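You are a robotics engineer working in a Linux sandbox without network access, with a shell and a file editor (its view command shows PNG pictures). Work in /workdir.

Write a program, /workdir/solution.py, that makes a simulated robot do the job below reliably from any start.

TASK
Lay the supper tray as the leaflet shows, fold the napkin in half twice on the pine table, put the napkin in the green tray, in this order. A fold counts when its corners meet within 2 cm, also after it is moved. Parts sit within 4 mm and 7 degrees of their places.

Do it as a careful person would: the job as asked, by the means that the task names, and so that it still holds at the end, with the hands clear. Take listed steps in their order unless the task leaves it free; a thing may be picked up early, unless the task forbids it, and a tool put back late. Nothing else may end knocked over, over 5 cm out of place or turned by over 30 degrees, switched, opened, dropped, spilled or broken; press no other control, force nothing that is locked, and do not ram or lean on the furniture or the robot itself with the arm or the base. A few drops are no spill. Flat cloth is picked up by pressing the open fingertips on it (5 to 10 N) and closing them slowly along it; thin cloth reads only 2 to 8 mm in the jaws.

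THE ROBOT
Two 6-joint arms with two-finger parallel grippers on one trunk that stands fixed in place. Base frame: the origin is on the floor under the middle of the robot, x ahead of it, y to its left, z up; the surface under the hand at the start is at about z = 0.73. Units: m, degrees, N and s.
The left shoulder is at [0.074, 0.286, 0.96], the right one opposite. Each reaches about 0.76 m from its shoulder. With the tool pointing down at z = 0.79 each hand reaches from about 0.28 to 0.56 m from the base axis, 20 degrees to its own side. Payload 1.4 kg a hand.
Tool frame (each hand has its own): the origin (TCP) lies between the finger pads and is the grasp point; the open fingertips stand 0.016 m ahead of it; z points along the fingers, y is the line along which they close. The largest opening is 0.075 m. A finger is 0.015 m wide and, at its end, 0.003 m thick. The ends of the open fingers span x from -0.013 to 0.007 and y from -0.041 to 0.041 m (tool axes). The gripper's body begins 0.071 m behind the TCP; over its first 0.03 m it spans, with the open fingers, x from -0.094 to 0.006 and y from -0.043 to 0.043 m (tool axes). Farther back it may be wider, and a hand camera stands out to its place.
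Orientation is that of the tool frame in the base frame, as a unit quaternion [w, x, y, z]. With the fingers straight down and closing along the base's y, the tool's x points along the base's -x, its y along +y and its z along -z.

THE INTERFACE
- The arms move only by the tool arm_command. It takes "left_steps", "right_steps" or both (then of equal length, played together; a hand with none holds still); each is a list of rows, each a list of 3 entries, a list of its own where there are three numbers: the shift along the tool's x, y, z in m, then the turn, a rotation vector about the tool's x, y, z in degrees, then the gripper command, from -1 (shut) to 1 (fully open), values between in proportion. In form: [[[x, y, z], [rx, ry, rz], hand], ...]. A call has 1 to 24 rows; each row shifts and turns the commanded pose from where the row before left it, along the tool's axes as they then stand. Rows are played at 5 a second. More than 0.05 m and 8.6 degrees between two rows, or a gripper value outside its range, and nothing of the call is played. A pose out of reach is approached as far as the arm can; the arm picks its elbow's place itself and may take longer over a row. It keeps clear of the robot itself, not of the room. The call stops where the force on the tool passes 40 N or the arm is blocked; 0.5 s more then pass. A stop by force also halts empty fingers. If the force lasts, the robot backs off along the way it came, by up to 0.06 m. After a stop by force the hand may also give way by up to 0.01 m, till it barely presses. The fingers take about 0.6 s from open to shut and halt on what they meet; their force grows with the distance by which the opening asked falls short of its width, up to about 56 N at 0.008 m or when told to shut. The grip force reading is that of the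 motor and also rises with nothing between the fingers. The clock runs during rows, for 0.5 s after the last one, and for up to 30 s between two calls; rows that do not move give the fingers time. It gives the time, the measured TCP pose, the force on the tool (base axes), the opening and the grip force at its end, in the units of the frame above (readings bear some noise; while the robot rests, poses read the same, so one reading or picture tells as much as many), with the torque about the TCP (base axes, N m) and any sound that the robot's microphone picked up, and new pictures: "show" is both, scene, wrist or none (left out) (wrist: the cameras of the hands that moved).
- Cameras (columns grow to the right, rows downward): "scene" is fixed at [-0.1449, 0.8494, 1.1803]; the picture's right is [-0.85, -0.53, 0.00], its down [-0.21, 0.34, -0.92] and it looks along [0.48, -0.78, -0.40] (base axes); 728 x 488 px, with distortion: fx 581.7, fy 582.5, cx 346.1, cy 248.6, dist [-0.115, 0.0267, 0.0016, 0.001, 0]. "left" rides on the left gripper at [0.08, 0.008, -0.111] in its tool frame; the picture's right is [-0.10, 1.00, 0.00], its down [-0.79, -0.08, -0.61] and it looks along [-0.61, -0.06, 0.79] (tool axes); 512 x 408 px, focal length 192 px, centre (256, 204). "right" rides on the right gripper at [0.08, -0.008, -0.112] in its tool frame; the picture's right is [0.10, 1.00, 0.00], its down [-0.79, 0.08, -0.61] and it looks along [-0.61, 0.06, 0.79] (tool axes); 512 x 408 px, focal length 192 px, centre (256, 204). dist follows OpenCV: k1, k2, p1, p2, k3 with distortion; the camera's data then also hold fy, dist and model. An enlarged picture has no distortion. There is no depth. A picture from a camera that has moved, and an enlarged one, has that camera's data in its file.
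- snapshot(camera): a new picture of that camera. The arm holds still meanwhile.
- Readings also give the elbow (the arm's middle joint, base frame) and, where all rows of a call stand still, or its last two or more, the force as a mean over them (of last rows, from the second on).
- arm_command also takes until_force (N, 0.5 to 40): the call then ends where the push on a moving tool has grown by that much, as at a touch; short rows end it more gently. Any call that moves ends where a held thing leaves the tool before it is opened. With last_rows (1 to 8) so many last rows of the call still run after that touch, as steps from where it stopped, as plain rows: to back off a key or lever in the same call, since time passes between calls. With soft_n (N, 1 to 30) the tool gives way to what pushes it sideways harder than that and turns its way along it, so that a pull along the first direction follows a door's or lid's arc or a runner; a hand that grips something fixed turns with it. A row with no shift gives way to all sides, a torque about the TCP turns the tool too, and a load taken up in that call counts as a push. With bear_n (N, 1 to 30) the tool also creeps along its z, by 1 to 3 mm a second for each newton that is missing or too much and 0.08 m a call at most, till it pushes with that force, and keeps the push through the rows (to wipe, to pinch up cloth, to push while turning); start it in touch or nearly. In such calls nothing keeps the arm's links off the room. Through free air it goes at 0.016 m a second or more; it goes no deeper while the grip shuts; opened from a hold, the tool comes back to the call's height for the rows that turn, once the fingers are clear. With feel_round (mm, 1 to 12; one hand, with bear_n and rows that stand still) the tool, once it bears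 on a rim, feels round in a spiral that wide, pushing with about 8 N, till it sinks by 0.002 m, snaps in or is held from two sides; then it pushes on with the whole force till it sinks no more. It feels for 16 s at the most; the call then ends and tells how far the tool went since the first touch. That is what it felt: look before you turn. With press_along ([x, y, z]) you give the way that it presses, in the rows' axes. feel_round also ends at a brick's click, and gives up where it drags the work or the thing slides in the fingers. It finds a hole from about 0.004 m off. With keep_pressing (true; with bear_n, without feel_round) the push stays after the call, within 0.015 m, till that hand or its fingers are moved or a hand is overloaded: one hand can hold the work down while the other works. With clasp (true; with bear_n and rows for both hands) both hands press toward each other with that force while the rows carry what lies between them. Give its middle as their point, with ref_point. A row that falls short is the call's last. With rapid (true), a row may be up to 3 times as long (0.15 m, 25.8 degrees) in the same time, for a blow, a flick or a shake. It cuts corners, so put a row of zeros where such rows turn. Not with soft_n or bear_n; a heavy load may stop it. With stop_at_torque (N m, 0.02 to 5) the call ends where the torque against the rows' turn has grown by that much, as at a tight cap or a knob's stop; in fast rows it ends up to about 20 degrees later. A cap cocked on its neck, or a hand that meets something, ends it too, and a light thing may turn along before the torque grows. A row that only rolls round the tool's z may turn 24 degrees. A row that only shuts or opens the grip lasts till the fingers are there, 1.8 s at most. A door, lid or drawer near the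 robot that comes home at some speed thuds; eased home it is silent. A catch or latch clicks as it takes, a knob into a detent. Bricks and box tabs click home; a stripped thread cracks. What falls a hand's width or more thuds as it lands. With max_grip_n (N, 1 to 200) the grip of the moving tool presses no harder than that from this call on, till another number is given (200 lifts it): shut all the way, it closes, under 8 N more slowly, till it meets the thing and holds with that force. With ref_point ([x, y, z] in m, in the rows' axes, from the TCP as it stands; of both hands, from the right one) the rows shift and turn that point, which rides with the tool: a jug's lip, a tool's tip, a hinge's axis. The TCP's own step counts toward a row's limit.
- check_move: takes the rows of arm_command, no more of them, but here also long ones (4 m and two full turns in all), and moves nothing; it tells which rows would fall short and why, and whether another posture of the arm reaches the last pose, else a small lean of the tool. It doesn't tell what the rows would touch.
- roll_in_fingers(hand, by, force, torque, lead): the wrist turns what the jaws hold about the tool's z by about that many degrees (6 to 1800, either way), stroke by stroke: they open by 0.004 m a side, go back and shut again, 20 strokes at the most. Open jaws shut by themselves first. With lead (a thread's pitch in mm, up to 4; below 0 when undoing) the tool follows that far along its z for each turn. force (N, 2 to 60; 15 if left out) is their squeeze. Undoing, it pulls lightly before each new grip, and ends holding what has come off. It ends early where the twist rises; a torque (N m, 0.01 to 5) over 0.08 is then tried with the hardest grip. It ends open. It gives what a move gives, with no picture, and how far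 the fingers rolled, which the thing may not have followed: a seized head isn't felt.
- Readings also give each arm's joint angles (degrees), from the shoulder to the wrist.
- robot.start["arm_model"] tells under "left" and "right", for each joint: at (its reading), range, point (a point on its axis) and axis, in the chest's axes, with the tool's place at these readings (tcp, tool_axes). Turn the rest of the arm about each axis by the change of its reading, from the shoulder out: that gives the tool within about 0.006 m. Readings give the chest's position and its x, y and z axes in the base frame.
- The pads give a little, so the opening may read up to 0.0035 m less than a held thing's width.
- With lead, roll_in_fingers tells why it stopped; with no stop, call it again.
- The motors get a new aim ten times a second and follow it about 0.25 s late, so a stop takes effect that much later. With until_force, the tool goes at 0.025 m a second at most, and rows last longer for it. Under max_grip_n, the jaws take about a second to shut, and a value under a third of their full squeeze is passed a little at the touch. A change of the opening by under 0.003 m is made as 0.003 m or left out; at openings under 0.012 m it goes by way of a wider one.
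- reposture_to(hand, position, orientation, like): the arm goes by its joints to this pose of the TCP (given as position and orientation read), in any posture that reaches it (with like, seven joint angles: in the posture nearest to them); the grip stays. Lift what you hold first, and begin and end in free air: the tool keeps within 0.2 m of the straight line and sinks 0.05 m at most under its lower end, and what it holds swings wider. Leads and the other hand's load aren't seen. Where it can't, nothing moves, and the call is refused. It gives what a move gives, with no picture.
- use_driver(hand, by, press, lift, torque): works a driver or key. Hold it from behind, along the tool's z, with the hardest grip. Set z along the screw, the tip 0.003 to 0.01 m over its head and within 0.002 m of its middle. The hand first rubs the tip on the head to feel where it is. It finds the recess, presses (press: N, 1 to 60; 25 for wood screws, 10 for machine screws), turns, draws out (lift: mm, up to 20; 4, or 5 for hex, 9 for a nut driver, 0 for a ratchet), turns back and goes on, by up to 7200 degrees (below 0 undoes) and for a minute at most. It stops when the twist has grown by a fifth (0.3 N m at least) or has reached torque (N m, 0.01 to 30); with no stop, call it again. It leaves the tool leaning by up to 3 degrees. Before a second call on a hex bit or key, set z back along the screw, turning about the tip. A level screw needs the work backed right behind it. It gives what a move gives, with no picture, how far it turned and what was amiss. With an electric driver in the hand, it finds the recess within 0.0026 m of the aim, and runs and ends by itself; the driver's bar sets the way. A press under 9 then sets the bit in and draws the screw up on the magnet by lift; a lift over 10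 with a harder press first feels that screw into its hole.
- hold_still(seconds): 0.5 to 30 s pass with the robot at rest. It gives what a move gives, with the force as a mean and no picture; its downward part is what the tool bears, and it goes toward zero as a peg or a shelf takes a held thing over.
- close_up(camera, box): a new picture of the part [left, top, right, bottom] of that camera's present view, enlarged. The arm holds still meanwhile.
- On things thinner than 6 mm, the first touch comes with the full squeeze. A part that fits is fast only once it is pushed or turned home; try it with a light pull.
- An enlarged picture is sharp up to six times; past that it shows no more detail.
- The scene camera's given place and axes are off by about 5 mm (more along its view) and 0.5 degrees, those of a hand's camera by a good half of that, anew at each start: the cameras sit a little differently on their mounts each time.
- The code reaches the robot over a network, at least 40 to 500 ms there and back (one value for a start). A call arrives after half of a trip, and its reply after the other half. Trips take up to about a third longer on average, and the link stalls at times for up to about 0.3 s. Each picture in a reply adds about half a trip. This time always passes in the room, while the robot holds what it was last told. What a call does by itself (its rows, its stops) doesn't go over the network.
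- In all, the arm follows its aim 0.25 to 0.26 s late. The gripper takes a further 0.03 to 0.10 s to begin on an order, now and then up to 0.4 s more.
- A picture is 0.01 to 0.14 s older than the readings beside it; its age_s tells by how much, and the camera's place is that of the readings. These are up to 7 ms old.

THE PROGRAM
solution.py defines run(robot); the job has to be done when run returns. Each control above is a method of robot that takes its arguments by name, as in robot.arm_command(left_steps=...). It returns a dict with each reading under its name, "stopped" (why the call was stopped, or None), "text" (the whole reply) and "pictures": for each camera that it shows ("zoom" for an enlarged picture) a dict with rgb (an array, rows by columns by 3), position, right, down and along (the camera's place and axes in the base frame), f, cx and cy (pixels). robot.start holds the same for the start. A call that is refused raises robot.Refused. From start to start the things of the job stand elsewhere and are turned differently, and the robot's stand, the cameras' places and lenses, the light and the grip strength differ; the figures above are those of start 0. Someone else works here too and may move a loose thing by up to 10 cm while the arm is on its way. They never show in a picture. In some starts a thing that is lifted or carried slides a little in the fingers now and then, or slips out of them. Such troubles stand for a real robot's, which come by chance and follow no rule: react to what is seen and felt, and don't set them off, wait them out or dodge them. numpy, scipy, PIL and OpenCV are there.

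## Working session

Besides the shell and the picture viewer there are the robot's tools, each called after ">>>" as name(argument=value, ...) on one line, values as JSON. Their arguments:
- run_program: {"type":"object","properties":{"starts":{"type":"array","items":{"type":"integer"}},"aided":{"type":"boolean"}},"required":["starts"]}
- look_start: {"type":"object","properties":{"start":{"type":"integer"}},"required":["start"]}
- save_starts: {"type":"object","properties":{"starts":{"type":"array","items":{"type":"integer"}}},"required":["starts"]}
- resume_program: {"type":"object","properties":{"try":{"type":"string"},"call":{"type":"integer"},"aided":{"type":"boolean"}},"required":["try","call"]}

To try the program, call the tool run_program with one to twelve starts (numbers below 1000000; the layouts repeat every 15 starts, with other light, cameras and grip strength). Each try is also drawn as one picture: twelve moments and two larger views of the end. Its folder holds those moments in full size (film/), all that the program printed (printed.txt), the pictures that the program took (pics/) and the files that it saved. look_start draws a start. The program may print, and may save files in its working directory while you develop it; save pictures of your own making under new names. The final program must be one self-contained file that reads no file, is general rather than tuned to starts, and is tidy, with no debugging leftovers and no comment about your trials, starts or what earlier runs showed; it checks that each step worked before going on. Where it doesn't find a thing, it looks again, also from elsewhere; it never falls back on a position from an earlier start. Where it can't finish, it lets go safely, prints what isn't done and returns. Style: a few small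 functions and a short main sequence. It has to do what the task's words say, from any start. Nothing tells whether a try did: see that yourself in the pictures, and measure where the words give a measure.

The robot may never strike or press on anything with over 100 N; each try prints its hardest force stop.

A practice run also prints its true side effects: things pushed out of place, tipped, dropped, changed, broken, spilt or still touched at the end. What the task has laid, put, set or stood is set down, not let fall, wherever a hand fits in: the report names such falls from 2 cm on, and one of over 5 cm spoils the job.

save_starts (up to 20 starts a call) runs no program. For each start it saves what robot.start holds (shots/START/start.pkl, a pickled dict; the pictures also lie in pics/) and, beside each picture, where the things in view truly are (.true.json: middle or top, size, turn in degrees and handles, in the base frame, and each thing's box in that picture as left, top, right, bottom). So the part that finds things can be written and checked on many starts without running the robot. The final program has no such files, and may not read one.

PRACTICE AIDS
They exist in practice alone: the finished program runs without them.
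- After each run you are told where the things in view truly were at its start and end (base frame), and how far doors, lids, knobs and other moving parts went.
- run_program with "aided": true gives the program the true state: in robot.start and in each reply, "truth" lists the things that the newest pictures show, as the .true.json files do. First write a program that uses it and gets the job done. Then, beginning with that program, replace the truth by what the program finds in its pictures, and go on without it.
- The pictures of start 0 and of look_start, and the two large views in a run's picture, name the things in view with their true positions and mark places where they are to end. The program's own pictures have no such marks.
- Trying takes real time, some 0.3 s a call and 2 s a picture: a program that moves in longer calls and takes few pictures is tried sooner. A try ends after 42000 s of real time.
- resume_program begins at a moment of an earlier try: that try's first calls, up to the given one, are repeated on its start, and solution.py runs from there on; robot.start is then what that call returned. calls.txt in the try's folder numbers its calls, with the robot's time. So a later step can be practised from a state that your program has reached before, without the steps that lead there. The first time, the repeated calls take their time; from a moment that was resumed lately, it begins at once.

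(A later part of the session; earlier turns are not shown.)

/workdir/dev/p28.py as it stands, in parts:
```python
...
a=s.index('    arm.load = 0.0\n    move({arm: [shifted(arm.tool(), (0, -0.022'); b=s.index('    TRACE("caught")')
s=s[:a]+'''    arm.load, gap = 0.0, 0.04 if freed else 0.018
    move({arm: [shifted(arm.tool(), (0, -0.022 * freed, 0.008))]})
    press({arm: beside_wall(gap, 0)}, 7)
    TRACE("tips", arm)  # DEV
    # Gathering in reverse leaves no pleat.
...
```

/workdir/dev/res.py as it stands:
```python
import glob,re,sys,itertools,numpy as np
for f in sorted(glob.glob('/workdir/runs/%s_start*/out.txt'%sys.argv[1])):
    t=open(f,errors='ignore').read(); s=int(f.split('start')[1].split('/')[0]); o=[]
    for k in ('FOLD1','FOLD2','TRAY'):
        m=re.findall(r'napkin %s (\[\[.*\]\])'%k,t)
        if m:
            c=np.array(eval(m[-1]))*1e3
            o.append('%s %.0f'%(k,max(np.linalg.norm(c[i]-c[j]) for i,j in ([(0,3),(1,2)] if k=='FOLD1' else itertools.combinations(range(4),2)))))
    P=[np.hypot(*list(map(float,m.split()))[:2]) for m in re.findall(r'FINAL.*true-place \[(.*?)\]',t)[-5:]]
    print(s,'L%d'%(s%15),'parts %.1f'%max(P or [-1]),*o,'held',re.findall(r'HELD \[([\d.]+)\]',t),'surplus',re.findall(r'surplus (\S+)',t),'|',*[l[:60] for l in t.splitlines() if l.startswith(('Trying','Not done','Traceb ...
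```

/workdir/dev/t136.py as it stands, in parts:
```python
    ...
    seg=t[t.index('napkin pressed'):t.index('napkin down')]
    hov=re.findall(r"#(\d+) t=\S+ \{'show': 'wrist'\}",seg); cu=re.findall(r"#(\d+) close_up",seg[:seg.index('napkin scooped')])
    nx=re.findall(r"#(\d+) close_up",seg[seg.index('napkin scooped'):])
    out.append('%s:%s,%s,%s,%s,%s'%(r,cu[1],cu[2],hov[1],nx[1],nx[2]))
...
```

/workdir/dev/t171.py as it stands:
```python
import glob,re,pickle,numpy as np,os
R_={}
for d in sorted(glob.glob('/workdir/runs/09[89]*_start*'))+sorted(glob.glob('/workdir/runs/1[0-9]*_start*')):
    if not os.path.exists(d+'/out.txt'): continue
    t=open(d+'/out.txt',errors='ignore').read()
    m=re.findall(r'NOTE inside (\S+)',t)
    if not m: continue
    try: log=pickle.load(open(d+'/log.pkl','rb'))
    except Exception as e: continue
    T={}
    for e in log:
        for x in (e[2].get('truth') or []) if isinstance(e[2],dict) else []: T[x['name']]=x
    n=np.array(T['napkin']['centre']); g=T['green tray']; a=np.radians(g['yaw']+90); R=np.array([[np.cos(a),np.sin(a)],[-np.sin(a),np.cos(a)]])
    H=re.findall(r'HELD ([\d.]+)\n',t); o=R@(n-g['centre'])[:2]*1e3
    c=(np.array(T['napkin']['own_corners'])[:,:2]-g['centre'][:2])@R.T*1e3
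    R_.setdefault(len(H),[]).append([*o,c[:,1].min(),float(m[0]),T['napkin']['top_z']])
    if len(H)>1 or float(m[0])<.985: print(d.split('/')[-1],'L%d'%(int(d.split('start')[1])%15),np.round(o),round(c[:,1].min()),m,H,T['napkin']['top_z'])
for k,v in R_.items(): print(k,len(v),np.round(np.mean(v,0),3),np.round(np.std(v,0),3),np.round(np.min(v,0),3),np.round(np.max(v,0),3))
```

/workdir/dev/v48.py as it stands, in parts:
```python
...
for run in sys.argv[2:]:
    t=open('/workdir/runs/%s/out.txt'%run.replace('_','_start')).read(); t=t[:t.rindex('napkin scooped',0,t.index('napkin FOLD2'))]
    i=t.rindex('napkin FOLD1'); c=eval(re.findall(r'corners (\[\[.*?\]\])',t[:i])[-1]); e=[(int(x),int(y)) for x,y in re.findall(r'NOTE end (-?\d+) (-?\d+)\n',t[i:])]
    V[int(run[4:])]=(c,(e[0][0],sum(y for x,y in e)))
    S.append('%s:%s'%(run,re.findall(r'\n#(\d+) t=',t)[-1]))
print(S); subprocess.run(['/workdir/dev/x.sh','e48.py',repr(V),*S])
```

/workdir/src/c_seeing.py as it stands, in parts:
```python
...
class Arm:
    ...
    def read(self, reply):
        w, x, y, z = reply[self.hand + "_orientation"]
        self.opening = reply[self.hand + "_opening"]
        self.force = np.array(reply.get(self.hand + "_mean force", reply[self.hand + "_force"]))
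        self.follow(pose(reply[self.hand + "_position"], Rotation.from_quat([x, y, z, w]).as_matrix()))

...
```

```bash
cd /workdir/dev; python3 res.py 135; cat t167.py; python3 t171.py | grep 135; for s in 731 710 739 686 734 741; do echo == $s; grep "napkin [a-zA-Z0-9]* \[\|NOTE end \|NOTE surplus\|NOTE gaps\|NOTE unjam\|HELD [0-9]\|NOTE inside\|plan tea\|plan relish" ../runs/135_start$s/out.txt | grep -v "napkin seen" | cut -c1-150; done
```

```text
686 L11 parts 1.4 FOLD1 8 FOLD2 16 TRAY 14 held ['3.6'] surplus ['0.0'] |
710 L5 parts 2.0 FOLD1 7 FOLD2 16 TRAY 25 held ['4.7', '3.7'] surplus ['0.0'] | Trying the relish dish again: the relish dish is no longer t
731 L11 parts 2.0 FOLD1 21 FOLD2 25 TRAY 23 held ['1.9', '1.7', '2.7'] surplus ['0.0'] | Trying the tea cup again: the tea cup is no longer there
734 L14 parts 3.2 FOLD1 19 FOLD2 21 TRAY 18 held ['2.8'] surplus ['0.0'] |
739 L4 parts 2.8 FOLD1 10 FOLD2 23 TRAY 25 held ['3.3'] surplus ['0.0'] |
741 L6 parts 2.0 FOLD1 9 FOLD2 15 TRAY 15 held ['2.8'] surplus ['0.0'] | Trying the first fold again: its middle line was missed Trying the first fold again: the napkin is rucked
"""top pair offsets per stage for given run dirs"""
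import glob,re,sys,itertools,numpy as np
np.set_printoptions(linewidth=200,suppress=True,precision=0)
D=lambda q:max(np.linalg.norm(q[i]-q[j]) for i,j in itertools.combinations(range(4),2))
for s in sys.argv[1:]:
  for f in sorted(glob.glob('/workdir/runs/*_start%s/out.txt'%s)):
    run=int(f.split('/')[-2][:3]); t=open(f,errors='ignore').read()
    g=lambda k,t=t:[np.array(eval(x))*1e3 for x in re.findall(r'napkin %s (\[\[.*\]\])'%k,t)]
    if run<120 or not g('TRAY') or not g('pressed'): continue
    a=g('pressed')[0]; b=g('FOLD2')[0]; c=g('creased')[0]; h=g('held')[-1]; q=g('TRAY')[-1]
    y=(a[1]+a[2]-a[0]-a[3])[:2]; y/=np.linalg.norm(y); M=np.array([[y[1],-y[0]],y])
    yaw=np.radians(float(re.findall(r'green tray .* at \[(.*?)\] \[(.*?)\]',t)[-1][1].split()[2])); Mg=np.array([[np.cos(yaw),np.sin(yaw)],[-np.sin(yaw),np.cos(yaw)]])
    top=lambda p,M:((p[1]+p[2]-p[0]-p[3])/2)[:2]@M.T
    print(run,s,'top F2',top(b,M),'creased',top(c,M),'held',top(h,M),'end',top(q,Mg),'| D %.0f %.0f %.1f'%(D(b),D(c),D(q)),'held',re.findall(r'HELD \[([\d.]+)\]',t),'| c1-c0,c2-c0,c3-c0',((q-q[0])[1:,:2]@Mg.T).ravel())
135_start710 L5 [-6.  4.] -79 ['1.0'] ['1.5', '2.2'] 0.757
135_start734 L14 [-2.  9.] -76 ['1.0'] ['1.8', '2.3'] 0.752
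135_start741 L6 [  2. -10.] -89 ['1.0'] ['1.8', '2.0'] 0.75
== 731
   plan relish dish 2.65 tilt 20 spins 0 -75
   plan tea cup 1.71 tilt 0 spins 60 45
   plan tea cup 1.56 tilt 0 spins 45 45
  napkin gathered [[0.605, -0.118, 0.731], [0.605, 0.205, 0.731], [0.314, 0.211, 0.731], [0.315, -0.113, 0.731]] 0.746 0.94
  napkin pinched [[0.599, -0.121, 0.731], [0.603, 0.203, 0.732], [0.321, 0.216, 0.731], [0.315, -0.107, 0.731]] 0.753 0.91
  napkin FOLD1 [[0.548, -0.304, 0.731], [0.542, 0.02, 0.731], [0.526, 0.034, 0.731], [0.547, -0.289, 0.731]] 0.759 0.54
  napkin pressed [[0.548, -0.304, 0.731], [0.539, 0.02, 0.731], [0.525, 0.034, 0.732], [0.547, -0.289, 0.731]] 0.745 0.54
   NOTE end -6 1
  napkin scooped [[0.548, -0.295, 0.731], [0.529, 0.023, 0.742], [0.504, 0.036, 0.731], [0.546, -0.281, 0.731]] 0.759 0.51
   NOTE end -4 -4
  napkin scooped [[0.547, -0.291, 0.731], [0.53, 0.021, 0.752], [0.501, 0.036, 0.731], [0.546, -0.276, 0.731]] 0.766 0.51
   NOTE end 2 6
  napkin scooped [[0.548, -0.285, 0.731], [0.528, 0.023, 0.758], [0.496, 0.032, 0.732], [0.546, -0.273, 0.731]] 0.765 0.5
   NOTE end 1 12
   NOTE surplus 0.0
  napkin down [[0.548, -0.287, 0.731], [0.542, -0.262, 0.772], [0.505, -0.207, 0.747], [0.546, -0.273, 0.731]] 0.781 0.27
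   NOTE gaps []
  napkin wings [[0.548, -0.287, 0.731], [0.545, -0.278, 0.732], [0.524, -0.279, 0.733], [0.546, -0.273, 0.731]] 0.751 0.28
  napkin FOLD2 [[0.548, -0.287, 0.731], [0.545, -0.278, 0.732], [0.524, -0.279, 0.733], [0.546, -0.273, 0.731]] 0.751 0.28
  napkin creased [[0.548, -0.287, 0.731], [0.545, -0.278, 0.732], [0.528, -0.272, 0.734], [0.546, -0.273, 0.731]] 0.748 0.27
   HELD 2.1
  napkin held [[0.548, -0.287, 0.731], [0.545, -0.279, 0.732], [0.528, -0.273, 0.734], [0.546, -0.273, 0.731]] 0.763 0.26
  napkin carried [[0.374, 0.247, 0.736], [0.371, 0.254, 0.737], [0.356, 0.261, 0.739], [0.373, 0.26, 0.736]] 0.763 0.26
   NOTE inside 1.0 5609
  napkin TRAY [[0.374, 0.247, 0.736], [0.371, 0.254, 0.737], [0.356, 0.261, 0.739], [0.373, 0.26, 0.736]] 0.753 0.28
== 710
   plan relish dish 2.6 tilt 40 spins 15 75
   plan relish dish 2.01 tilt 20 spins -30 -75
   plan tea cup 2.39 tilt 40 spins -15 -45
  napkin gathered [[0.716, -0.145, 0.731], [0.711, 0.178, 0.731], [0.418, 0.178, 0.731], [0.427, -0.145, 0.731]] 0.746 0.93
  napkin pinched [[0.708, -0.146, 0.731], [0.702, 0.178, 0.731], [0.416, 0.177, 0.731], [0.428, -0.146, 0.731]] 0.748 0.92
  napkin FOLD1 [[0.679, -0.3, 0.732], [0.618, 0.017, 0.732], [0.618, 0.023, 0.732], [0.676, -0.294, 0.731]] 0.745 0.54
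  napkin pressed [[0.679, -0.3, 0.732], [0.618, 0.017, 0.732], [0.618, 0.023, 0.731], [0.676, -0.294, 0.731]] 0.744 0.54
   NOTE end 0 0
   NOTE unjam 3.7
  napkin scooped [[0.676, -0.292, 0.732], [0.603, 0.015, 0.733], [0.603, 0.021, 0.731], [0.673, -0.287, 0.731]] 0.754 0.49
   NOTE end 3 7
   NOTE surplus 0.0
  napkin down [[0.677, -0.297, 0.731], [0.651, -0.215, 0.757], [0.652, -0.215, 0.742], [0.673, -0.287, 0.731]] 0.773 0.26
   NOTE gaps []
  napkin wings [[0.676, -0.297, 0.731], [0.684, -0.298, 0.731], [0.68, -0.284, 0.734], [0.673, -0.287, 0.731]] 0.76 0.28
  napkin FOLD2 [[0.677, -0.296, 0.731], [0.685, -0.298, 0.732], [0.682, -0.283, 0.735], [0.674, -0.287, 0.731]] 0.759 0.28
  napkin creased [[0.675, -0.293, 0.731], [0.683, -0.29, 0.731], [0.683, -0.273, 0.735], [0.672, -0.283, 0.731]] 0.754 0.28
  napkin drawn [[0.669, -0.243, 0.731], [0.675, -0.238, 0.731], [0.676, -0.218, 0.735], [0.666, -0.233, 0.731]] 0.756 0.28
   HELD 1.5
  napkin held [[0.669, -0.244, 0.731], [0.676, -0.239, 0.731], [0.677, -0.218, 0.735], [0.666, -0.233, 0.731]] 0.756 0.27
   HELD 2.2
  napkin held [[0.669, -0.244, 0.731], [0.675, -0.239, 0.731], [0.677, -0.219, 0.735], [0.666, -0.233, 0.731]] 0.764 0.27
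  napkin carried [[0.492, 0.237, 0.736], [0.498, 0.244, 0.737], [0.498, 0.262, 0.741], [0.488, 0.247, 0.736]] 0.779 0.26
   NOTE inside 1.0 5739
  napkin TRAY [[0.492, 0.237, 0.736], [0.499, 0.244, 0.737], [0.498, 0.261, 0.741], [0.488, 0.247, 0.736]] 0.757 0.28
== 739
   plan relish dish 1.51 tilt 0 spins -75 -75
   plan tea cup 2.13 tilt 30 spins -30 -30
  napkin gathered [[0.717, -0.179, 0.731], [0.698, 0.143, 0.731], [0.411, 0.131, 0.738], [0.422, -0.186, 0.731]] 0.746 0.93
  napkin pinched [[0.709, -0.183, 0.731], [0.698, 0.14, 0.731], [0.414, 0.131, 0.738], [0.426, -0.186, 0.731]] 0.747 0.91
  napkin FOLD1 [[0.665, -0.302, 0.732], [0.615, 0.016, 0.738], [0.612, 0.018, 0.732], [0.662, -0.293, 0.731]] 0.745 0.53
  napkin pressed [[0.665, -0.302, 0.732], [0.614, 0.016, 0.738], [0.611, 0.018, 0.732], [0.662, -0.293, 0.731]] 0.743 0.53
   NOTE end 6 4
  napkin scooped [[0.664, -0.293, 0.732], [0.6, 0.02, 0.734], [0.602, 0.021, 0.733], [0.66, -0.287, 0.731]] 0.752 0.5
   NOTE end 5 9
   NOTE surplus 0.0
  napkin down [[0.665, -0.297, 0.731], [0.629, -0.217, 0.756], [0.634, -0.218, 0.755], [0.66, -0.287, 0.731]] 0.77 0.26
   NOTE gaps []
  napkin wings [[0.665, -0.297, 0.731], [0.664, -0.301, 0.733], [0.659, -0.284, 0.748], [0.66, -0.287, 0.731]] 0.749 0.28
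  napkin FOLD2 [[0.665, -0.297, 0.731], [0.664, -0.302, 0.733], [0.659, -0.285, 0.747], [0.66, -0.287, 0.731]] 0.749 0.27
  napkin creased [[0.665, -0.294, 0.731], [0.663, -0.296, 0.733], [0.659, -0.279, 0.747], [0.66, -0.284, 0.731]] 0.751 0.27
  napkin drawn [[0.655, -0.244, 0.731], [0.653, -0.246, 0.733], [0.649, -0.226, 0.747], [0.65, -0.234, 0.731]] 0.75 0.27
   HELD 1.9
  napkin held [[0.655, -0.246, 0.731], [0.654, -0.247, 0.733], [0.649, -0.228, 0.747], [0.65, -0.236, 0.731]] 0.758 0.27
  napkin carried [[0.522, 0.199, 0.736], [0.519, 0.2, 0.737], [0.513, 0.217, 0.75], [0.515, 0.211, 0.736]] 0.767 0.26
   NOTE inside 1.0 5750
  napkin TRAY [[0.522, 0.199, 0.736], [0.519, 0.2, 0.737], [0.513, 0.217, 0.75], [0.515, 0.21, 0.736]] 0.754 0.27
== 686
   plan relish dish 2.72 tilt 20 spins 0 -75
   plan tea cup 1.73 tilt 0 spins 60 45
  napkin gathered [[0.604, -0.121, 0.731], [0.607, 0.202, 0.731], [0.315, 0.21, 0.731], [0.314, -0.113, 0.731]] 0.746 0.94
  napkin pinched [[0.598, -0.122, 0.731], [0.605, 0.201, 0.731], [0.321, 0.211, 0.731], [0.316, -0.111, 0.731]] 0.747 0.91
  napkin FOLD1 [[0.555, -0.302, 0.732], [0.552, 0.021, 0.732], [0.545, 0.025, 0.732], [0.549, -0.297, 0.731]] 0.743 0.53
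  napkin pressed [[0.555, -0.303, 0.732], [0.549, 0.021, 0.732], [0.545, 0.025, 0.732], [0.549, -0.297, 0.731]] 0.743 0.53
   NOTE end -4 -3
  napkin scooped [[0.555, -0.296, 0.732], [0.533, 0.022, 0.731], [0.527, 0.023, 0.731], [0.549, -0.291, 0.731]] 0.756 0.49
   NOTE end 2 6
   NOTE surplus 0.0
  napkin down [[0.555, -0.298, 0.732], [0.533, -0.209, 0.756], [0.528, -0.213, 0.742], [0.549, -0.291, 0.731]] 0.77 0.26
   NOTE gaps []
  napkin wings [[0.555, -0.298, 0.731], [0.561, -0.301, 0.732], [0.555, -0.29, 0.741], [0.549, -0.291, 0.731]] 0.756 0.28
  napkin FOLD2 [[0.555, -0.298, 0.731], [0.561, -0.301, 0.732], [0.555, -0.291, 0.734], [0.548, -0.291, 0.731]] 0.756 0.28
  napkin creased [[0.554, -0.294, 0.731], [0.561, -0.29, 0.732], [0.557, -0.28, 0.735], [0.548, -0.287, 0.731]] 0.75 0.27
   HELD 2.1
  napkin held [[0.554, -0.297, 0.731], [0.561, -0.293, 0.732], [0.557, -0.283, 0.734], [0.548, -0.29, 0.731]] 0.76 0.27
  napkin carried [[0.371, 0.253, 0.736], [0.377, 0.259, 0.737], [0.373, 0.267, 0.738], [0.365, 0.26, 0.736]] 0.767 0.26
   NOTE inside 1.0 5414
  napkin TRAY [[0.371, 0.253, 0.736], [0.377, 0.259, 0.737], [0.374, 0.267, 0.738], [0.365, 0.26, 0.736]] 0.759 0.27
== 734
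   plan relish dish 2.25 tilt 20 spins 0 -75
   plan tea cup 1.78 tilt 10 spins -15 -30
  napkin gathered [[0.672, -0.243, 0.731], [0.678, 0.081, 0.731], [0.392, 0.094, 0.731], [0.382, -0.229, 0.731]] 0.746 0.93
  napkin pinched [[0.665, -0.246, 0.731], [0.672, 0.078, 0.732], [0.393, 0.096, 0.731], [0.383, -0.227, 0.731]] 0.749 0.9
  napkin FOLD1 [[0.605, -0.295, 0.731], [0.561, 0.025, 0.732], [0.547, 0.038, 0.732], [0.602, -0.281, 0.731]] 0.759 0.53
  napkin pressed [[0.605, -0.294, 0.731], [0.559, 0.026, 0.733], [0.546, 0.038, 0.732], [0.602, -0.28, 0.731]] 0.744 0.53
   NOTE end -11 -1
  napkin scooped [[0.606, -0.285, 0.731], [0.538, 0.024, 0.741], [0.521, 0.03, 0.731], [0.602, -0.272, 0.731]] 0.757 0.5
   NOTE end -1 3
   NOTE surplus 0.0
  napkin down [[0.605, -0.291, 0.731], [0.554, -0.211, 0.769], [0.537, -0.21, 0.742], [0.602, -0.274, 0.731]] 0.774 0.26
   NOTE gaps []
  napkin wings [[0.605, -0.291, 0.731], [0.6, -0.293, 0.733], [0.588, -0.289, 0.733], [0.602, -0.274, 0.731]] 0.753 0.27
  napkin FOLD2 [[0.605, -0.291, 0.731], [0.6, -0.293, 0.732], [0.587, -0.29, 0.733], [0.601, -0.274, 0.731]] 0.753 0.27
  napkin creased [[0.605, -0.286, 0.731], [0.601, -0.285, 0.733], [0.59, -0.279, 0.734], [0.601, -0.268, 0.731]] 0.75 0.27
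   HELD 1.8
  napkin held [[0.604, -0.298, 0.731], [0.599, -0.297, 0.733], [0.589, -0.29, 0.734], [0.6, -0.28, 0.731]] 0.753 0.27
   HELD 2.3
  napkin held [[0.603, -0.308, 0.731], [0.598, -0.306, 0.733], [0.589, -0.297, 0.734], [0.6, -0.29, 0.731]] 0.76 0.26
  napkin carried [[0.459, 0.142, 0.736], [0.455, 0.146, 0.737], [0.447, 0.155, 0.74], [0.456, 0.159, 0.736]] 0.782 0.24
   NOTE inside 1.0 5765
  napkin TRAY [[0.459, 0.142, 0.736], [0.456, 0.146, 0.737], [0.447, 0.155, 0.74], [0.456, 0.159, 0.736]] 0.752 0.27
== 741
   plan relish dish 2.74 tilt 50 spins 15 60
   plan tea cup 1.64 tilt 0 spins 45 45
  napkin gathered [[0.653, -0.222, 0.731], [0.685, 0.098, 0.731], [0.405, 0.132, 0.731], [0.37, -0.188, 0.731]] 0.752 0.92
  napkin pinched [[0.649, -0.221, 0.731], [0.68, 0.099, 0.731], [0.425, 0.137, 0.731], [0.371, -0.179, 0.731]] 0.755 0.88
  napkin smoothed [[0.659, -0.215, 0.731], [0.681, 0.099, 0.731], [0.425, 0.138, 0.731], [0.366, -0.176, 0.731]] 0.754 0.9
  napkin smoothed [[0.683, -0.219, 0.731], [0.695, 0.102, 0.731], [0.393, 0.125, 0.731], [0.366, -0.192, 0.731]] 0.745 1.0
  napkin gathered [[0.663, -0.232, 0.731], [0.704, 0.088, 0.731], [0.421, 0.129, 0.731], [0.379, -0.189, 0.731]] 0.751 0.93
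  napkin pinched [[0.656, -0.231, 0.731], [0.698, 0.088, 0.731], [0.421, 0.129, 0.731], [0.38, -0.19, 0.731]] 0.753 0.91
  napkin FOLD1 [[0.598, -0.304, 0.732], [0.575, 0.015, 0.731], [0.569, 0.022, 0.731], [0.597, -0.296, 0.731]] 0.745 0.54
  napkin pressed [[0.599, -0.304, 0.732], [0.568, 0.017, 0.731], [0.563, 0.022, 0.731], [0.597, -0.296, 0.731]] 0.743 0.54
   NOTE end -6 -2
  napkin scooped [[0.598, -0.295, 0.732], [0.549, 0.015, 0.732], [0.545, 0.018, 0.731], [0.597, -0.288, 0.731]] 0.751 0.49
   NOTE end 1 9
   NOTE surplus 0.0
  napkin down [[0.599, -0.302, 0.731], [0.565, -0.219, 0.755], [0.566, -0.219, 0.75], [0.596, -0.291, 0.731]] 0.772 0.26
   NOTE gaps []
  napkin wings [[0.598, -0.302, 0.731], [0.595, -0.305, 0.731], [0.592, -0.292, 0.734], [0.596, -0.291, 0.731]] 0.753 0.28
  napkin FOLD2 [[0.598, -0.302, 0.731], [0.595, -0.306, 0.732], [0.592, -0.292, 0.734], [0.596, -0.291, 0.731]] 0.752 0.28
  napkin creased [[0.598, -0.302, 0.731], [0.595, -0.305, 0.732], [0.592, -0.291, 0.734], [0.596, -0.291, 0.731]] 0.752 0.28
   HELD 1.8
  napkin held [[0.597, -0.309, 0.731], [0.593, -0.312, 0.732], [0.591, -0.297, 0.734], [0.595, -0.297, 0.731]] 0.758 0.27
   HELD 2.0
  napkin held [[0.597, -0.321, 0.731], [0.593, -0.324, 0.732], [0.591, -0.31, 0.734], [0.595, -0.31, 0.731]] 0.759 0.27
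  napkin carried [[0.493, 0.148, 0.736], [0.489, 0.15, 0.738], [0.491, 0.162, 0.739], [0.493, 0.158, 0.736]] 0.764 0.26
   NOTE inside 1.0 5916
  napkin TRAY [[0.493, 0.147, 0.736], [0.489, 0.15, 0.738], [0.491, 0.162, 0.739], [0.493, 0.158, 0.736]] 0.75 0.27
```

```bash
cd /workdir/dev; cat > t172.py <<'E'
import glob,re,itertools,numpy as np,os
np.set_printoptions(linewidth=220,suppress=True,precision=0)
D=lambda q:max(np.linalg.norm(q[i]-q[j]) for i,j in itertools.combinations(range(4),2))
rows=[]
for f in sorted(glob.glob('/workdir/runs/*_start*/out.txt')):
    run=int(f.split('/')[-2][:3]); s=int(f.split('start')[1].split('/')[0])
    if run<79: continue
    t=open(f,errors='ignore').read()
    g=lambda k:[(np.array(eval(x))*1e3,float(z)*1e3-730) for x,z in re.findall(r'napkin %s (\[\[.*\]\]) (\S+)'%k,t)]
    if not (g('FOLD1') and g('pinched') and g('gathered') and g('FOLD2')): continue
    ga,gz=g('gathered')[-1]; p,pz=g('pinched')[-1]; a,az=g('FOLD1')[0]; q=(g('TRAY') or g('FOLD2'))[-1][0]
    def ax(c):
        y=(c[1]+c[2]-c[0]-c[3])[:2]; y/=np.linalg.norm(y); return np.array([[y[1],-y[0]],y])
    sh=lambda c:(((c[2]+c[3]-c[0]-c[1])/2)[:2]@ax(c).T)[1]
    M=ax(a); L=(a[2]-a[1])[:2]@M.T; R=(a[3]-a[0])[:2]@M.T
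    d1=max(np.linalg.norm(a[2]-a[1]),np.linalg.norm(a[3]-a[0]))
    rows.append((d1,run,s,s%15,gz,pz,az,sh(ga),sh(p),L,R,D(q),len(g('scooped')),len(g('gathered'))))
rows.sort(key=lambda r:-r[0])
for r in rows[:45]: print('d1 %.0f run %d %d L%d | z %.0f %.0f %.0f | shear %.0f %.0f | L %s R %s | end %.0f scoops %d tries %d'%r)
A=np.array([(r[0],r[11],r[12],r[3],r[4],r[5],r[6],r[8]) for r in rows]); print(len(A))
np.set_printoptions(precision=2)
for lo,hi in ((0,8),(8,11),(11,14),(14,18),(18,999)):
    m=(A[:,0]>=lo)&(A[:,0]<hi); print(lo,hi,m.sum(),'fail',(A[m,1]>20).sum(),'retry',(A[m,2]>1).sum(),'z',A[m,4:].mean(0))
E
python3 t172.py
```

```text
d1 50 run 115 400 L10 | z 16 19 27 | shear 6 13 | L [-40.  30.] R [ 3. 31.] | end 30 scoops 2 tries 1
d1 49 run 105 422 L2 | z 17 29 27 | shear 5 1 | L [-44.  20.] R [-0. 21.] | end 50 scoops 2 tries 1
d1 42 run 122 655 L10 | z 20 21 15 | shear 5 5 | L [-35.  24.] R [ 2. 24.] | end 45 scoops 2 tries 1
d1 32 run 79 309 L9 | z 17 21 17 | shear -1 1 | L [-32.  -1.] R [-5.  8.] | end 30 scoops 1 tries 1
d1 31 run 125 677 L2 | z 21 26 18 | shear 3 6 | L [-26.  17.] R [ 1. 16.] | end 24 scoops 2 tries 1
d1 23 run 98 348 L3 | z 16 25 29 | shear 6 9 | L [-16.  17.] R [-1. 16.] | end 18 scoops 1 tries 1
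d1 23 run 99 389 L14 | z 16 18 29 | shear 6 8 | L [-17.  15.] R [-2. 15.] | end 19 scoops 1 tries 1
d1 21 run 135 731 L11 | z 16 23 29 | shear 6 9 | L [-15.  15.] R [-0. 15.] | end 23 scoops 3 tries 1
d1 21 run 106 422 L2 | z 19 23 27 | shear 5 4 | L [-19.   8.] R [-5. 10.] | end 33 scoops 1 tries 3
d1 19 run 79 295 L10 | z 23 25 16 | shear 16 16 | L [-5.  6.] R [-3. 19.] | end 18 scoops 1 tries 1
d1 19 run 135 734 L14 | z 16 19 29 | shear 6 11 | L [-12.  15.] R [-1. 14.] | end 18 scoops 1 tries 1
d1 18 run 98 379 L4 | z 16 24 16 | shear 6 1 | L [-14.  11.] R [ 1. 16.] | end 16 scoops 1 tries 1
d1 17 run 98 347 L2 | z 22 22 28 | shear 6 6 | L [-14.   8.] R [-5. 10.] | end 18 scoops 2 tries 1
d1 16 run 122 654 L9 | z 16 22 15 | shear 7 9 | L [-10.   8.] R [-7. 14.] | end 23 scoops 1 tries 1
d1 15 run 126 647 L2 | z 18 17 15 | shear 12 14 | L [-1.  8.] R [-2. 15.] | end 11 scoops 1 tries 1
d1 15 run 126 347 L2 | z 20 21 14 | shear 12 12 | L [-1.  6.] R [-7. 14.] | end 19 scoops 1 tries 1
d1 15 run 126 422 L2 | z 18 19 14 | shear 11 13 | L [-4.  7.] R [-5. 14.] | end 12 scoops 1 tries 1
d1 14 run 115 469 L4 | z 18 21 16 | shear 9 12 | L [-5.  9.] R [-6. 13.] | end 17 scoops 1 tries 1
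d1 14 run 79 319 L4 | z 22 25 16 | shear 4 5 | L [-12.   0.] R [-9. 11.] | end 25 scoops 1 tries 1
d1 14 run 126 677 L2 | z 19 19 15 | shear 10 11 | L [-4.  6.] R [-6. 13.] | end 12 scoops 1 tries 1
d1 14 run 122 662 L2 | z 18 20 16 | shear 8 7 | L [-13.   5.] R [-4.  6.] | end 11 scoops 1 tries 1
d1 13 run 98 362 L2 | z 18 20 15 | shear 7 9 | L [-6. 10.] R [ 4. 13.] | end 14 scoops 1 tries 1
d1 13 run 115 544 L4 | z 17 20 15 | shear 10 11 | L [-4.  8.] R [ 1. 13.] | end 12 scoops 1 tries 1
d1 12 run 89 339 L9 | z 16 16 15 | shear 7 11 | L [-2.  7.] R [-3. 12.] | end 14 scoops 1 tries 1
d1 11 run 100 406 L1 | z 16 22 31 | shear 5 8 | L [-6.  9.] R [-3.  8.] | end 14 scoops 1 tries 1
d1 11 run 133 714 L9 | z 16 25 15 | shear 6 7 | L [-6.  9.] R [-1.  8.] | end 18 scoops 1 tries 1
d1 11 run 98 355 L10 | z 20 21 15 | shear 7 7 | L [-9.  7.] R [1. 9.] | end 12 scoops 1 tries 2
d1 11 run 79 304 L4 | z 21 26 16 | shear 9 13 | L [0. 7.] R [-3. 11.] | end 10 scoops 3 tries 1
d1 11 run 115 409 L4 | z 16 20 15 | shear 6 7 | L [-9.  6.] R [-5. 10.] | end 65 scoops 1 tries 2
d1 11 run 133 724 L4 | z 20 19 16 | shear 5 8 | L [-0.  3.] R [-8.  8.] | end 30 scoops 2 tries 1
d1 11 run 79 296 L11 | z 15 18 13 | shear 6 7 | L [-6.  6.] R [-9.  6.] | end 15 scoops 1 tries 1
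d1 11 run 122 647 L2 | z 19 22 16 | shear 12 10 | L [-10.   5.] R [-8.  8.] | end 12 scoops 1 tries 2
d1 11 run 98 350 L5 | z 16 20 16 | shear 6 6 | L [-6.  9.] R [0. 7.] | end 15 scoops 1 tries 1
d1 11 run 99 384 L9 | z 16 19 15 | shear 6 5 | L [-6.  9.] R [-1.  8.] | end 15 scoops 1 tries 1
d1 11 run 115 619 L4 | z 17 17 15 | shear 1 2 | L [-7.  2.] R [-6.  9.] | end 76 scoops 5 tries 1
d1 10 run 89 340 L10 | z 16 18 15 | shear 7 7 | L [-6.  8.] R [-1. 10.] | end 16 scoops 1 tries 1
d1 10 run 79 294 L9 | z 16 19 16 | shear 6 7 | L [-8.  6.] R [-5.  7.] | end 12 scoops 1 tries 1
d1 10 run 89 338 L8 | z 16 19 14 | shear 6 7 | L [-5.  9.] R [1. 8.] | end 34 scoops 3 tries 1
d1 10 run 106 400 L10 | z 16 20 15 | shear 7 7 | L [-3. 10.] R [2. 9.] | end 19 scoops 1 tries 1
d1 10 run 122 658 L13 | z 16 17 31 | shear 5 8 | L [-5.  9.] R [-3.  8.] | end 24 scoops 1 tries 1
d1 10 run 100 395 L5 | z 15 22 15 | shear 6 8 | L [-5.  9.] R [-3.  9.] | end 13 scoops 1 tries 1
d1 10 run 106 409 L4 | z 16 18 15 | shear -2 1 | L [-6.  0.] R [ 1. 10.] | end 16 scoops 2 tries 1
d1 10 run 89 346 L1 | z 16 20 13 | shear 5 6 | L [-6.  8.] R [1. 8.] | end 16 scoops 1 tries 1
d1 10 run 105 436 L1 | z 16 21 14 | shear 6 7 | L [-6.  8.] R [-2.  7.] | end 12 scoops 1 tries 1
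d1 10 run 105 440 L5 | z 16 16 16 | shear 7 6 | L [-7.  7.] R [-4.  8.] | end 15 scoops 1 tries 1
124
0 8 36 fail 4 retry 3 z [16.67 19.31 15.28  6.27]
8 11 59 fail 12 retry 10 z [16.47 18.85 15.05  6.63]
11 14 10 fail 1 retry 1 z [17.7  20.9  16.8   9.06]
14 18 7 fail 2 retry 1 z [19.14 21.   16.86 10.2 ]
18 999 12 fail 7 retry 5 z [17.75 22.75 23.25  7.02]
```

```bash
cd /workdir/dev; cat show2.py; cat mont.py; sed -n 1,126p ../src/h_touch.py; python3 - <<'E'
import re
t=open('/workdir/runs/135_start731/out.txt').read()
i=t.index('napkin gathered'); j=t.index('napkin pressed')
print('\n'.join(l[:190] for l in t[i-1500:j].splitlines() if not l.startswith('   fit'))[:6000])
E
```

```text
import sys,pickle,cv2
from mont import mont
# show2.py cols scale run:i,j,a-b[cam] ...
ims=[];lab=[]
for a in sys.argv[3:]:
    run,idx=a.split(':'); log=pickle.load(open('/workdir/runs/'+run.replace('_','_start')+'/log.pkl','rb'))
    for t in idx.split(','):
        cam=t[-1] if t[-1].isalpha() else ''; t=t.rstrip('lrs'); lo,hi=(t.split('-')*2)[:2]
        for i in range(int(lo),min(int(hi)+1,len(log))):
            for c,p in (log[i][2].get('pictures') or {}).items():
                c=log[i][1].get('camera',c)
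                if cam and c[0]!=cam: continue
                im=p['rgb']; im=(cv2.imdecode(im,1) if im.ndim==1 else im)[...,::-1]
                f=min(512/im.shape[1],408/im.shape[0])
                if f<1: im=cv2.resize(im,None,fx=f,fy=f,interpolation=cv2.INTER_AREA)
                ims.append(im);lab.append(f'{run.split("_")[1]}:{i}{c[0]}')
cv2.imwrite('/workdir/dev/m1.jpg',mont(ims,int(sys.argv[1]),float(sys.argv[2]),lab))
import sys,cv2,numpy as np
def mont(ims,cols,scale=1.0,labels=None):
    h=max(i.shape[0] for i in ims);w=max(i.shape[1] for i in ims)
    rows=(len(ims)+cols-1)//cols
    o=np.zeros((rows*h,cols*w,3),np.uint8)
    for k,i in enumerate(ims):
        if i.ndim==2:i=np.dstack([i]*3)
        i=i.copy()
        if labels: cv2.putText(i,str(labels[k]),(5,25),0,0.8,(0,255,255),2)
        o[k//cols*h:k//cols*h+i.shape[0],k%cols*w:k%cols*w+i.shape[1]]=i
    return cv2.resize(o,None,fx=scale,fy=scale,interpolation=cv2.INTER_AREA if scale<1 else cv2.INTER_CUBIC)
if __name__=='__main__':
    out,cols,scale=sys.argv[1:4]
    fs=sys.argv[4:]
    cv2.imwrite(out,mont([cv2.imread(f) for f in fs],int(cols),float(scale),[f[-22:] for f in fs]))
# ---------------------------------------------------------------- touching the cloth

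STIFFNESS = np.array([80, 80, 80, 11, 10, 10])    # of the joints, in N m for each radian


def tip(arm):
    return apply(arm.tool(), (0, 0, TIP))


def bearing(arm, target, force, torque=0.0):
    """The command under which the fingertips, held up at this pose, press straight down with that force."""
    joints = arm.joints_for(target)[0]
    jacobian = arm.chain.forward(joints + arm.estimate.get(arm.hand)[:6])[1]
    torques = jacobian.T @ np.r_[-force * UP, torque + np.cross(TIP * target[:3, 2], -force * UP)]
    give = difference(arm.chain.forward(joints)[0], arm.chain.forward(joints + torques / STIFFNESS)[0])
    return advanced(arm.reading_for(target), give)


def stroke(plans, **options):
    """Lead each arm through its rows of (pose, opening, downward force)."""
    for arm, plan in plans.items():
        for target, _, _ in plan:
            arm.check_reach(target)
    for arm, plan in plans.items():
        arm.load = max(arm.load, *(force for _, _, force in plan))
    reply = play({arm: [(bearing(arm, target, force), opening) for target, opening, force in plan]
                  for arm, plan in plans.items()}, **options)
    if reply["stopped"]:
        raise Failed(f"a stroke was stopped: {reply['stopped']}")
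    for arm, plan in plans.items():
        arm.load = plan[-1][2]
    return reply


def feel_height(arm, height):
    """Take in that the fingertips rest this high above the table."""
    def residuals(mean):
        return (apply(arm.tool(mean=mean), (0, 0, TIP))[2:] - TABLE - height) / 0.0006
    arm.estimate.update(residuals, [arm.hand, arm.slack], 12)


def ease_of(arm, target, opening):
    """1 where the joints and the hand's body have room to spare at this pose, 0 or less where they have none."""
    hand = hand_points(opening)
    body = apply(target, hand[hand[:, 2] < -0.03])
    gap = min(clearance(arm.estimate, body), box_gaps(arm.estimate, body, BOXES).min(), body[:, 2].min() - TABLE)
    return min(arm.room(target) / 22, gap / 0.01, 1)


def easiest(arm, choices, opening):
    """Of these choices of fingertip points and tool axes, the first that is reached about as easily as any."""
    merits = []
    for points, axes in choices:
        merits.append(min(ease_of(arm, tips_at(point, axes), opening) for point in points))
        if merits[-1] == 1:
            break
    TRACE("reaching", arm.hand, i := int(np.argmax(np.array(merits) >= 0.75 * max(merits))), round(merits[i], 2))  # DEV
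    if max(merits) < 0.1:
        raise Failed("the napkin is out of reach")
    return next(choice for choice, merit in zip(choices, merits) if merit >= 0.75 * max(merits))


def reaching(arm, points, choices, opening):
    """Which of these tool axes suit all the points."""
    return easiest(arm, [(points, axes) for axes in choices], opening)[1]


def hover(targets, opening):
    """Bring the hands above these poses; what each sees from there."""
    roomy = all(arm.room(shifted(target, 0.07 * UP)) > 0 for arm, target in targets.items())
    reply = move({arm: [shifted(target, height * UP) for height in [0.07] * roomy + [HOVER]]
                  for arm, target in targets.items()}, opening=opening, show="wrist")
    return {arm: look(arm, reply) for arm in targets}


def skim(arm, way, opening):
    """Go down from the first of these poses to the second, and slowly on through the others."""
    move({arm: way[:1]}, opening=opening)
    move({arm: way[1:2]}, step=0.012)
    steer({arm: way[1]})
    move({arm: way[2:]}, step=0.008)


def press(targets, force):
    """Set the fingertips down at these poses and let them bear on the table."""
    above = {arm: shifted(target, 0.022 * UP) for arm, target in targets.items()}
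    for _ in range(3):
        move({arm: [above[arm]] for arm in targets}, step=0.02, max_grip_n=200)
        TRACE("NOTE above", *[np.round(difference(above[arm], arm.tool())[:3] * 1e3) for arm in targets])  # DEV
        if max(np.linalg.norm(difference(arm.tool(), above[arm])[:3]) for arm in targets) < 0.009:
            break
    else:
        raise Failed("a hand does not follow its commands")
    stages = list(zip((0.012, 0.005, 0, 0, 0, 0), np.array([0, 0, 0, 1, 2, 3]) * force / 3))
    stroke({arm: [(shifted(target, height * UP), arm.asked, load) for height, load in stages]
            for arm, target in targets.items()})
    TRACE("drift", "press", targets)  # DEV


def ease_off(targets, *heights):
    """Take the load off the fingertips, which press at these poses, and raise them."""
    TRACE("drift", "ease", targets)  # DEV
    stroke({arm: [(target, arm.asked, arm.load / 2)]
            + [(shifted(target, height * UP), arm.asked, 0) for height in (0, *heights)]
            for arm, target in targets.items()})


def shut(arms, height, shift=0.0, **options):
    """Shut the jaws on the gathered cloth, with the fingertips clear of the table so that they draw no more in.

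    The hand moves by the shift meanwhile, which keeps one finger from dragging the top layer.
    """
    shares = (0.25, 0.5, 0.75, 1, 1) if np.any(shift) else (1 / 3, 2 / 3, 1)
    if max(abs(tip(arm)[2] - TABLE - height) for arm in arms) > 0.0015:
        steer({arm: shifted(arm.tool(), (TABLE + height - tip(arm)[2]) * UP) for arm in arms})
    reply = play({arm: [(shifted(arm.aim, share * shift), (1 - share) * arm.asked) for share in shares]
                  for arm in arms}, **options)
    TRACE("HELD", [round(a.opening * 1e3, 1) for a in arms], [float(round((tip(a)[2] - TABLE) * 1e3, 1)) for a in arms])  # DEV
    return reply


def check_held(arms):
    if min(arm.opening for arm in arms) < 0.0004:
        raise Failed("the napkin is not in the fingers")


9] [-0.   0.  -2.5]
   corners [[628, 211], [309, 224], [302, -107], [621, -112]] [1, 1, 1, 1]
  napkin seen [[0.621, -0.117, 0.731], [0.623, 0.202, 0.731], [0.301, 0.211, 0.731], [0.3, -0.112, 0.731]] 0.734 1.0
   NOTE spread [ 1. -0.  1.] gain 2 slack -1 [0, 2] 
   reaching left 0 1
   reaching right 0 1
#235 t=260.8 {'show': 'wrist'}  l15 [0.47  0.194 0.796] F[0.7, -1.3, 0.3] o=49.0 g=0 r15 [ 0.452 -0.101  0.792] F[3.4, 1.7, -0.7] o=49.2 g=0
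   side left -166 158
   reaching left 0 1
   side right -160 164
   reaching right 0 1
#236 t=262.2 {'max_grip_n': 200}  l2 [0.468 0.199 0.766] F[2.7, -1.7, 0.0] o=49.0 g=0 r2 [ 0.453 -0.098  0.765] F[-1.7, -1.2, 0.2] o=49.2 g=0
   NOTE above [ 3. -1.  3.] [-2. -1. -0.]
#237 t=264.1   l6 [0.467 0.2   0.744] F[1.7, -0.8, 11.7] o=48.8 g=0 r6 [ 0.454 -0.096  0.746] F[0.4, 0.2, 9.2] o=49.0 g=0
   drift press [ 1.8 -0.5  3.6][-0.2 -0.2  0. ] [-0.7  1.5  2.3][ 0.1 -0.   0.4]
#238 t=267.5   l6 [0.464 0.2   0.744] F[-0.2, -0.6, 9.7] o=16.7 g=2 r6 [ 0.453 -0.097  0.746] F[-1.6, 0.3, 9.5] o=16.7 g=1
  napkin gathered [[0.605, -0.118, 0.731], [0.605, 0.205, 0.731], [0.314, 0.211, 0.731], [0.315, -0.113, 0.731]] 0.746 0.94
   drift ease [-0.9 -1.4  0.3][-0.1  0.4  0.2] [-2.2  0.8  0.4][0.  0.4 0.1]
#239 t=269.1   l4 [0.465 0.2   0.752] F[-0.8, -0.2, -0.7] o=16.5 g=0 r4 [ 0.452 -0.098  0.749] F[-0.3, 0.2, -1.3] o=16.5 g=0
#240 t=270.0   l1 [0.467 0.2   0.754] F[-0.5, 0.9, -0.9] o=16.5 g=0 r1 [ 0.452 -0.098  0.754] F[-0.1, 0.2, 0.0] o=16.5 g=0
   steer [ 1.4 -0.3  2.5] [-0.   0.2  0.5]
#241 t=272.0 {'show': 'wrist'}  l3 [0.467 0.2   0.754] F[-0.7, 0.3, 0.4] o=1.7 g=46 r3 [ 0.454 -0.097  0.756] F[-0.5, 0.4, -0.7] o=1.7 g=55
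   HELD [1.7, 1.7] [11.8, 12.0]
  napkin pinched [[0.599, -0.121, 0.731], [0.603, 0.203, 0.732], [0.321, 0.216, 0.731], [0.315, -0.107, 0.731]] 0.753 0.91
   side left -143 137
   side right -146 140
   NOTE strip run 40
   reaching left 0 1
   reaching left 4 1
   reaching right 0 1
   reaching right 0 1
#242 t=277.5   l22 [0.632 0.026 0.902] F[-3.2, 2.2, -0.7] o=1.7 g=46 r22 [ 0.623 -0.274  0.902] F[-0.4, 0.4, 0.5] o=1.7 g=55
   reaching left 4 1
   reaching left 0 1
   reaching left 0 1
   reaching left 0 1
   reaching left 0 1
   reaching right 0 1
   reaching right 0 1
   reaching right 0 1
   reaching right 0 1
   reaching right 3 1
#243 t=281.9   l18 [0.412 0.02  0.747] F[0.3, -0.2, 0.2] o=1.7 g=46 r18 [ 0.399 -0.283  0.753] F[-0.7, 1.1, 0.2] o=1.7 g=55
#244 t=283.4   l1 [0.412 0.021 0.747] F[0.1, -0.1, 0.5] o=15.8 g=0 r1 [ 0.396 -0.283  0.754] F[1.3, -0.2, -0.7] o=15.8 g=0
#245 t=285.2   l6 [0.411 0.023 0.815] F[0.0, -0.7, -1.6] o=15.8 g=0 r6 [ 0.394 -0.283  0.827] F[1.8, 1.2, -1.2] o=15.8 g=0
#246 t=288.8 {'show': 'wrist'}  l14 [0.266 0.187 1.018] F[0.2, -0.3, -0.8] o=75.0 g=0 r14 [ 0.265 -0.124  1.028] F[0.3, -0.7, -1.0] o=74.9 g=0
   corners [[548, 42], [409, 36], [393, -289], [548, -297]] [1, 1, 1, 1]
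  napkin seen [[0.548, -0.304, 0.731], [0.542, 0.02, 0.731], [0.526, 0.034, 0.731], [0.547, -0.289, 0.731]] 0.759 0.54
  napkin FOLD1 [[0.548, -0.304, 0.731], [0.542, 0.02, 0.731], [0.526, 0.034, 0.731], [0.547, -0.289, 0.731]] 0.759 0.54
#247 t=290.4   l2 [0.292 0.202 1.01 ] F[-0.4, -0.8, -0.3] o=75.0 g=0
   reaching right 0 1
#248 t=293.7 {'show': 'wrist'}  r13 [ 0.411 -0.051  0.8  ] F[1.2, -0.2, 0.7] o=39.7 g=0
   NOTE ends [-136.    6.]
   reaching right 0 1
#249 t=295.0   r2 [ 0.396 -0.103  0.785] F[0.9, 0.7, -0.3] o=39.7 g=0
   reaching right 0 1
#250 t=295.9 {'max_grip_n': 200}  r1 [ 0.398 -0.102  0.772] F[0.5, 0.2, -0.2] o=39.7 g=0
   NOTE above [1. 1. 3.]
#251 t=297.8   r6 [ 0.396 -0.103  0.746] F[1.3, -0.5, 7.1] o=39.7 g=0
   drift press [-0.5 -0.3 -0.4][-0.   0.2 -0.1]
   reaching right 0 1
   drift ease [-0.5 -0.3 -0.4][-0.   0.2 -0.1]
#252 t=299.4   r5 [ 0.395 -0.102  0.784] F[0.4, -0.5, -0.2] o=39.7 g=0
   reaching right 0 1
#253 t=300.3   r1 [ 0.398 -0.081  0.789] F[-1.2, -1.9, -0.7] o=39.7 g=0
   reaching right 0 1
#254 t=301.3 {'max_grip_n': 200}  r1 [ 0.397 -0.081  0.771] F[0.5, -0.3, -0.2] o=39.7 g=0
   NOTE above [-1.  2.  2.]
#255 t=303.3   r6 [ 0.398 -0.083  0.747] F[-1.7, -1.1, 8.7] o=39.7 g=0
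   drift press [ 0.4 -0.4 -0.1][0.2 0.1 0. ]
   reaching right 0 1
   drift ease [ 0.4 -0.4 -0.1][0.2 0.1 0. ]
#256 t=305.1   r5 [ 0.396 -0.083  0.784] F[-2.4, -1.7, 1.7] o=39.7 g=0
   reaching right 0 1
#257 t=306.2   r2 [ 0.398 -0.023  0.788] F[-2.7, -1.5, -0.5] o=39.7 g=0
   reaching right 0 1
#258 t=307.1 {'max_grip_n': 200}  r1 [ 0.4   -0.023  0.772] F[0.4, 0.1, 0.8] o=39.7 g=0
   NOTE above [1. 1. 3.]
#259 t=309.0   r6 [ 0.398 -0.022  0.747] F[-0.5, -1.3, 9.0] o=39.7 g=0
   drift press [-0.3  1.5  0.5][0.2 0.2 0.3]
   reaching right 0 1
   drift ease [-0.3  1.5  0.5][0.2 0.2 0.3]
#260 t=310.7   r5 [ 0.397 -0.023  0.783] F[-0.6, 0.4, -0.8] o=39.7 g=0
   reaching right 0 1
#261 t=311.6   r1 [ 0.399 -0.002  0.788] F[-2.9, -2.1, 0.6] o=39.7 g=0
   reaching right 0 1
#262 t=312.5 {'max_grip_n': 200}  r1 [ 0.4   -0.002  0.771] F[-1.7, -1.4, 0.1] o=39.7 g=0
   NOTE above [1. 2. 2.]
#263 t=314.4   r6 [ 0.398 -0.002  0.747] F[1.1, 0.5, 8.9] o=39.7 g=0
   drift press [-0.9  2.4  0.5][0.2 0.1 0.4]
   reaching right 0 1
   drift ease [-0.9  2.4  0.5][0.2 0.1 0.4]
#264 t=316.1   r5 [ 0.398 -0.003  0.782] F[2.5, 2.1, -1.2] o=39.7 g=0
#265 close_up {'camera': 'scene', 'box': [238, 197, 352, 272]}
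  
```

```bash
cd /workdir/dev; cat > f1.py <<'E'
"""f1.py cols scale RUN_START...: pinch (left), overview (right), crease hover, scene after crease"""
import sys,re,subprocess
a=[]
for r in sys.argv[3:]:
    t=open('/workdir/runs/%s/out.txt'%r.replace('_','_start')).read()
    j=t.index('napkin FOLD1'); i=t.rindex('napkin pinched',0,j)
    n=lambda k:re.findall(r'\n#(\d+) t=',t[:k])[-1]
    h=re.findall(r"\n#(\d+) t=\S+ \{'show'",t[j:])[0]
    a.append('%s:%sl,%sr,%sl,%sr'%(r,n(i),n(i),n(j),h))
subprocess.run(['python3','show2.py',*sys.argv[1:3],*a])
E
python3 f1.py 4 0.8 135_731 135_734 098_348 099_389 135_686
```

```text
(no output)
```

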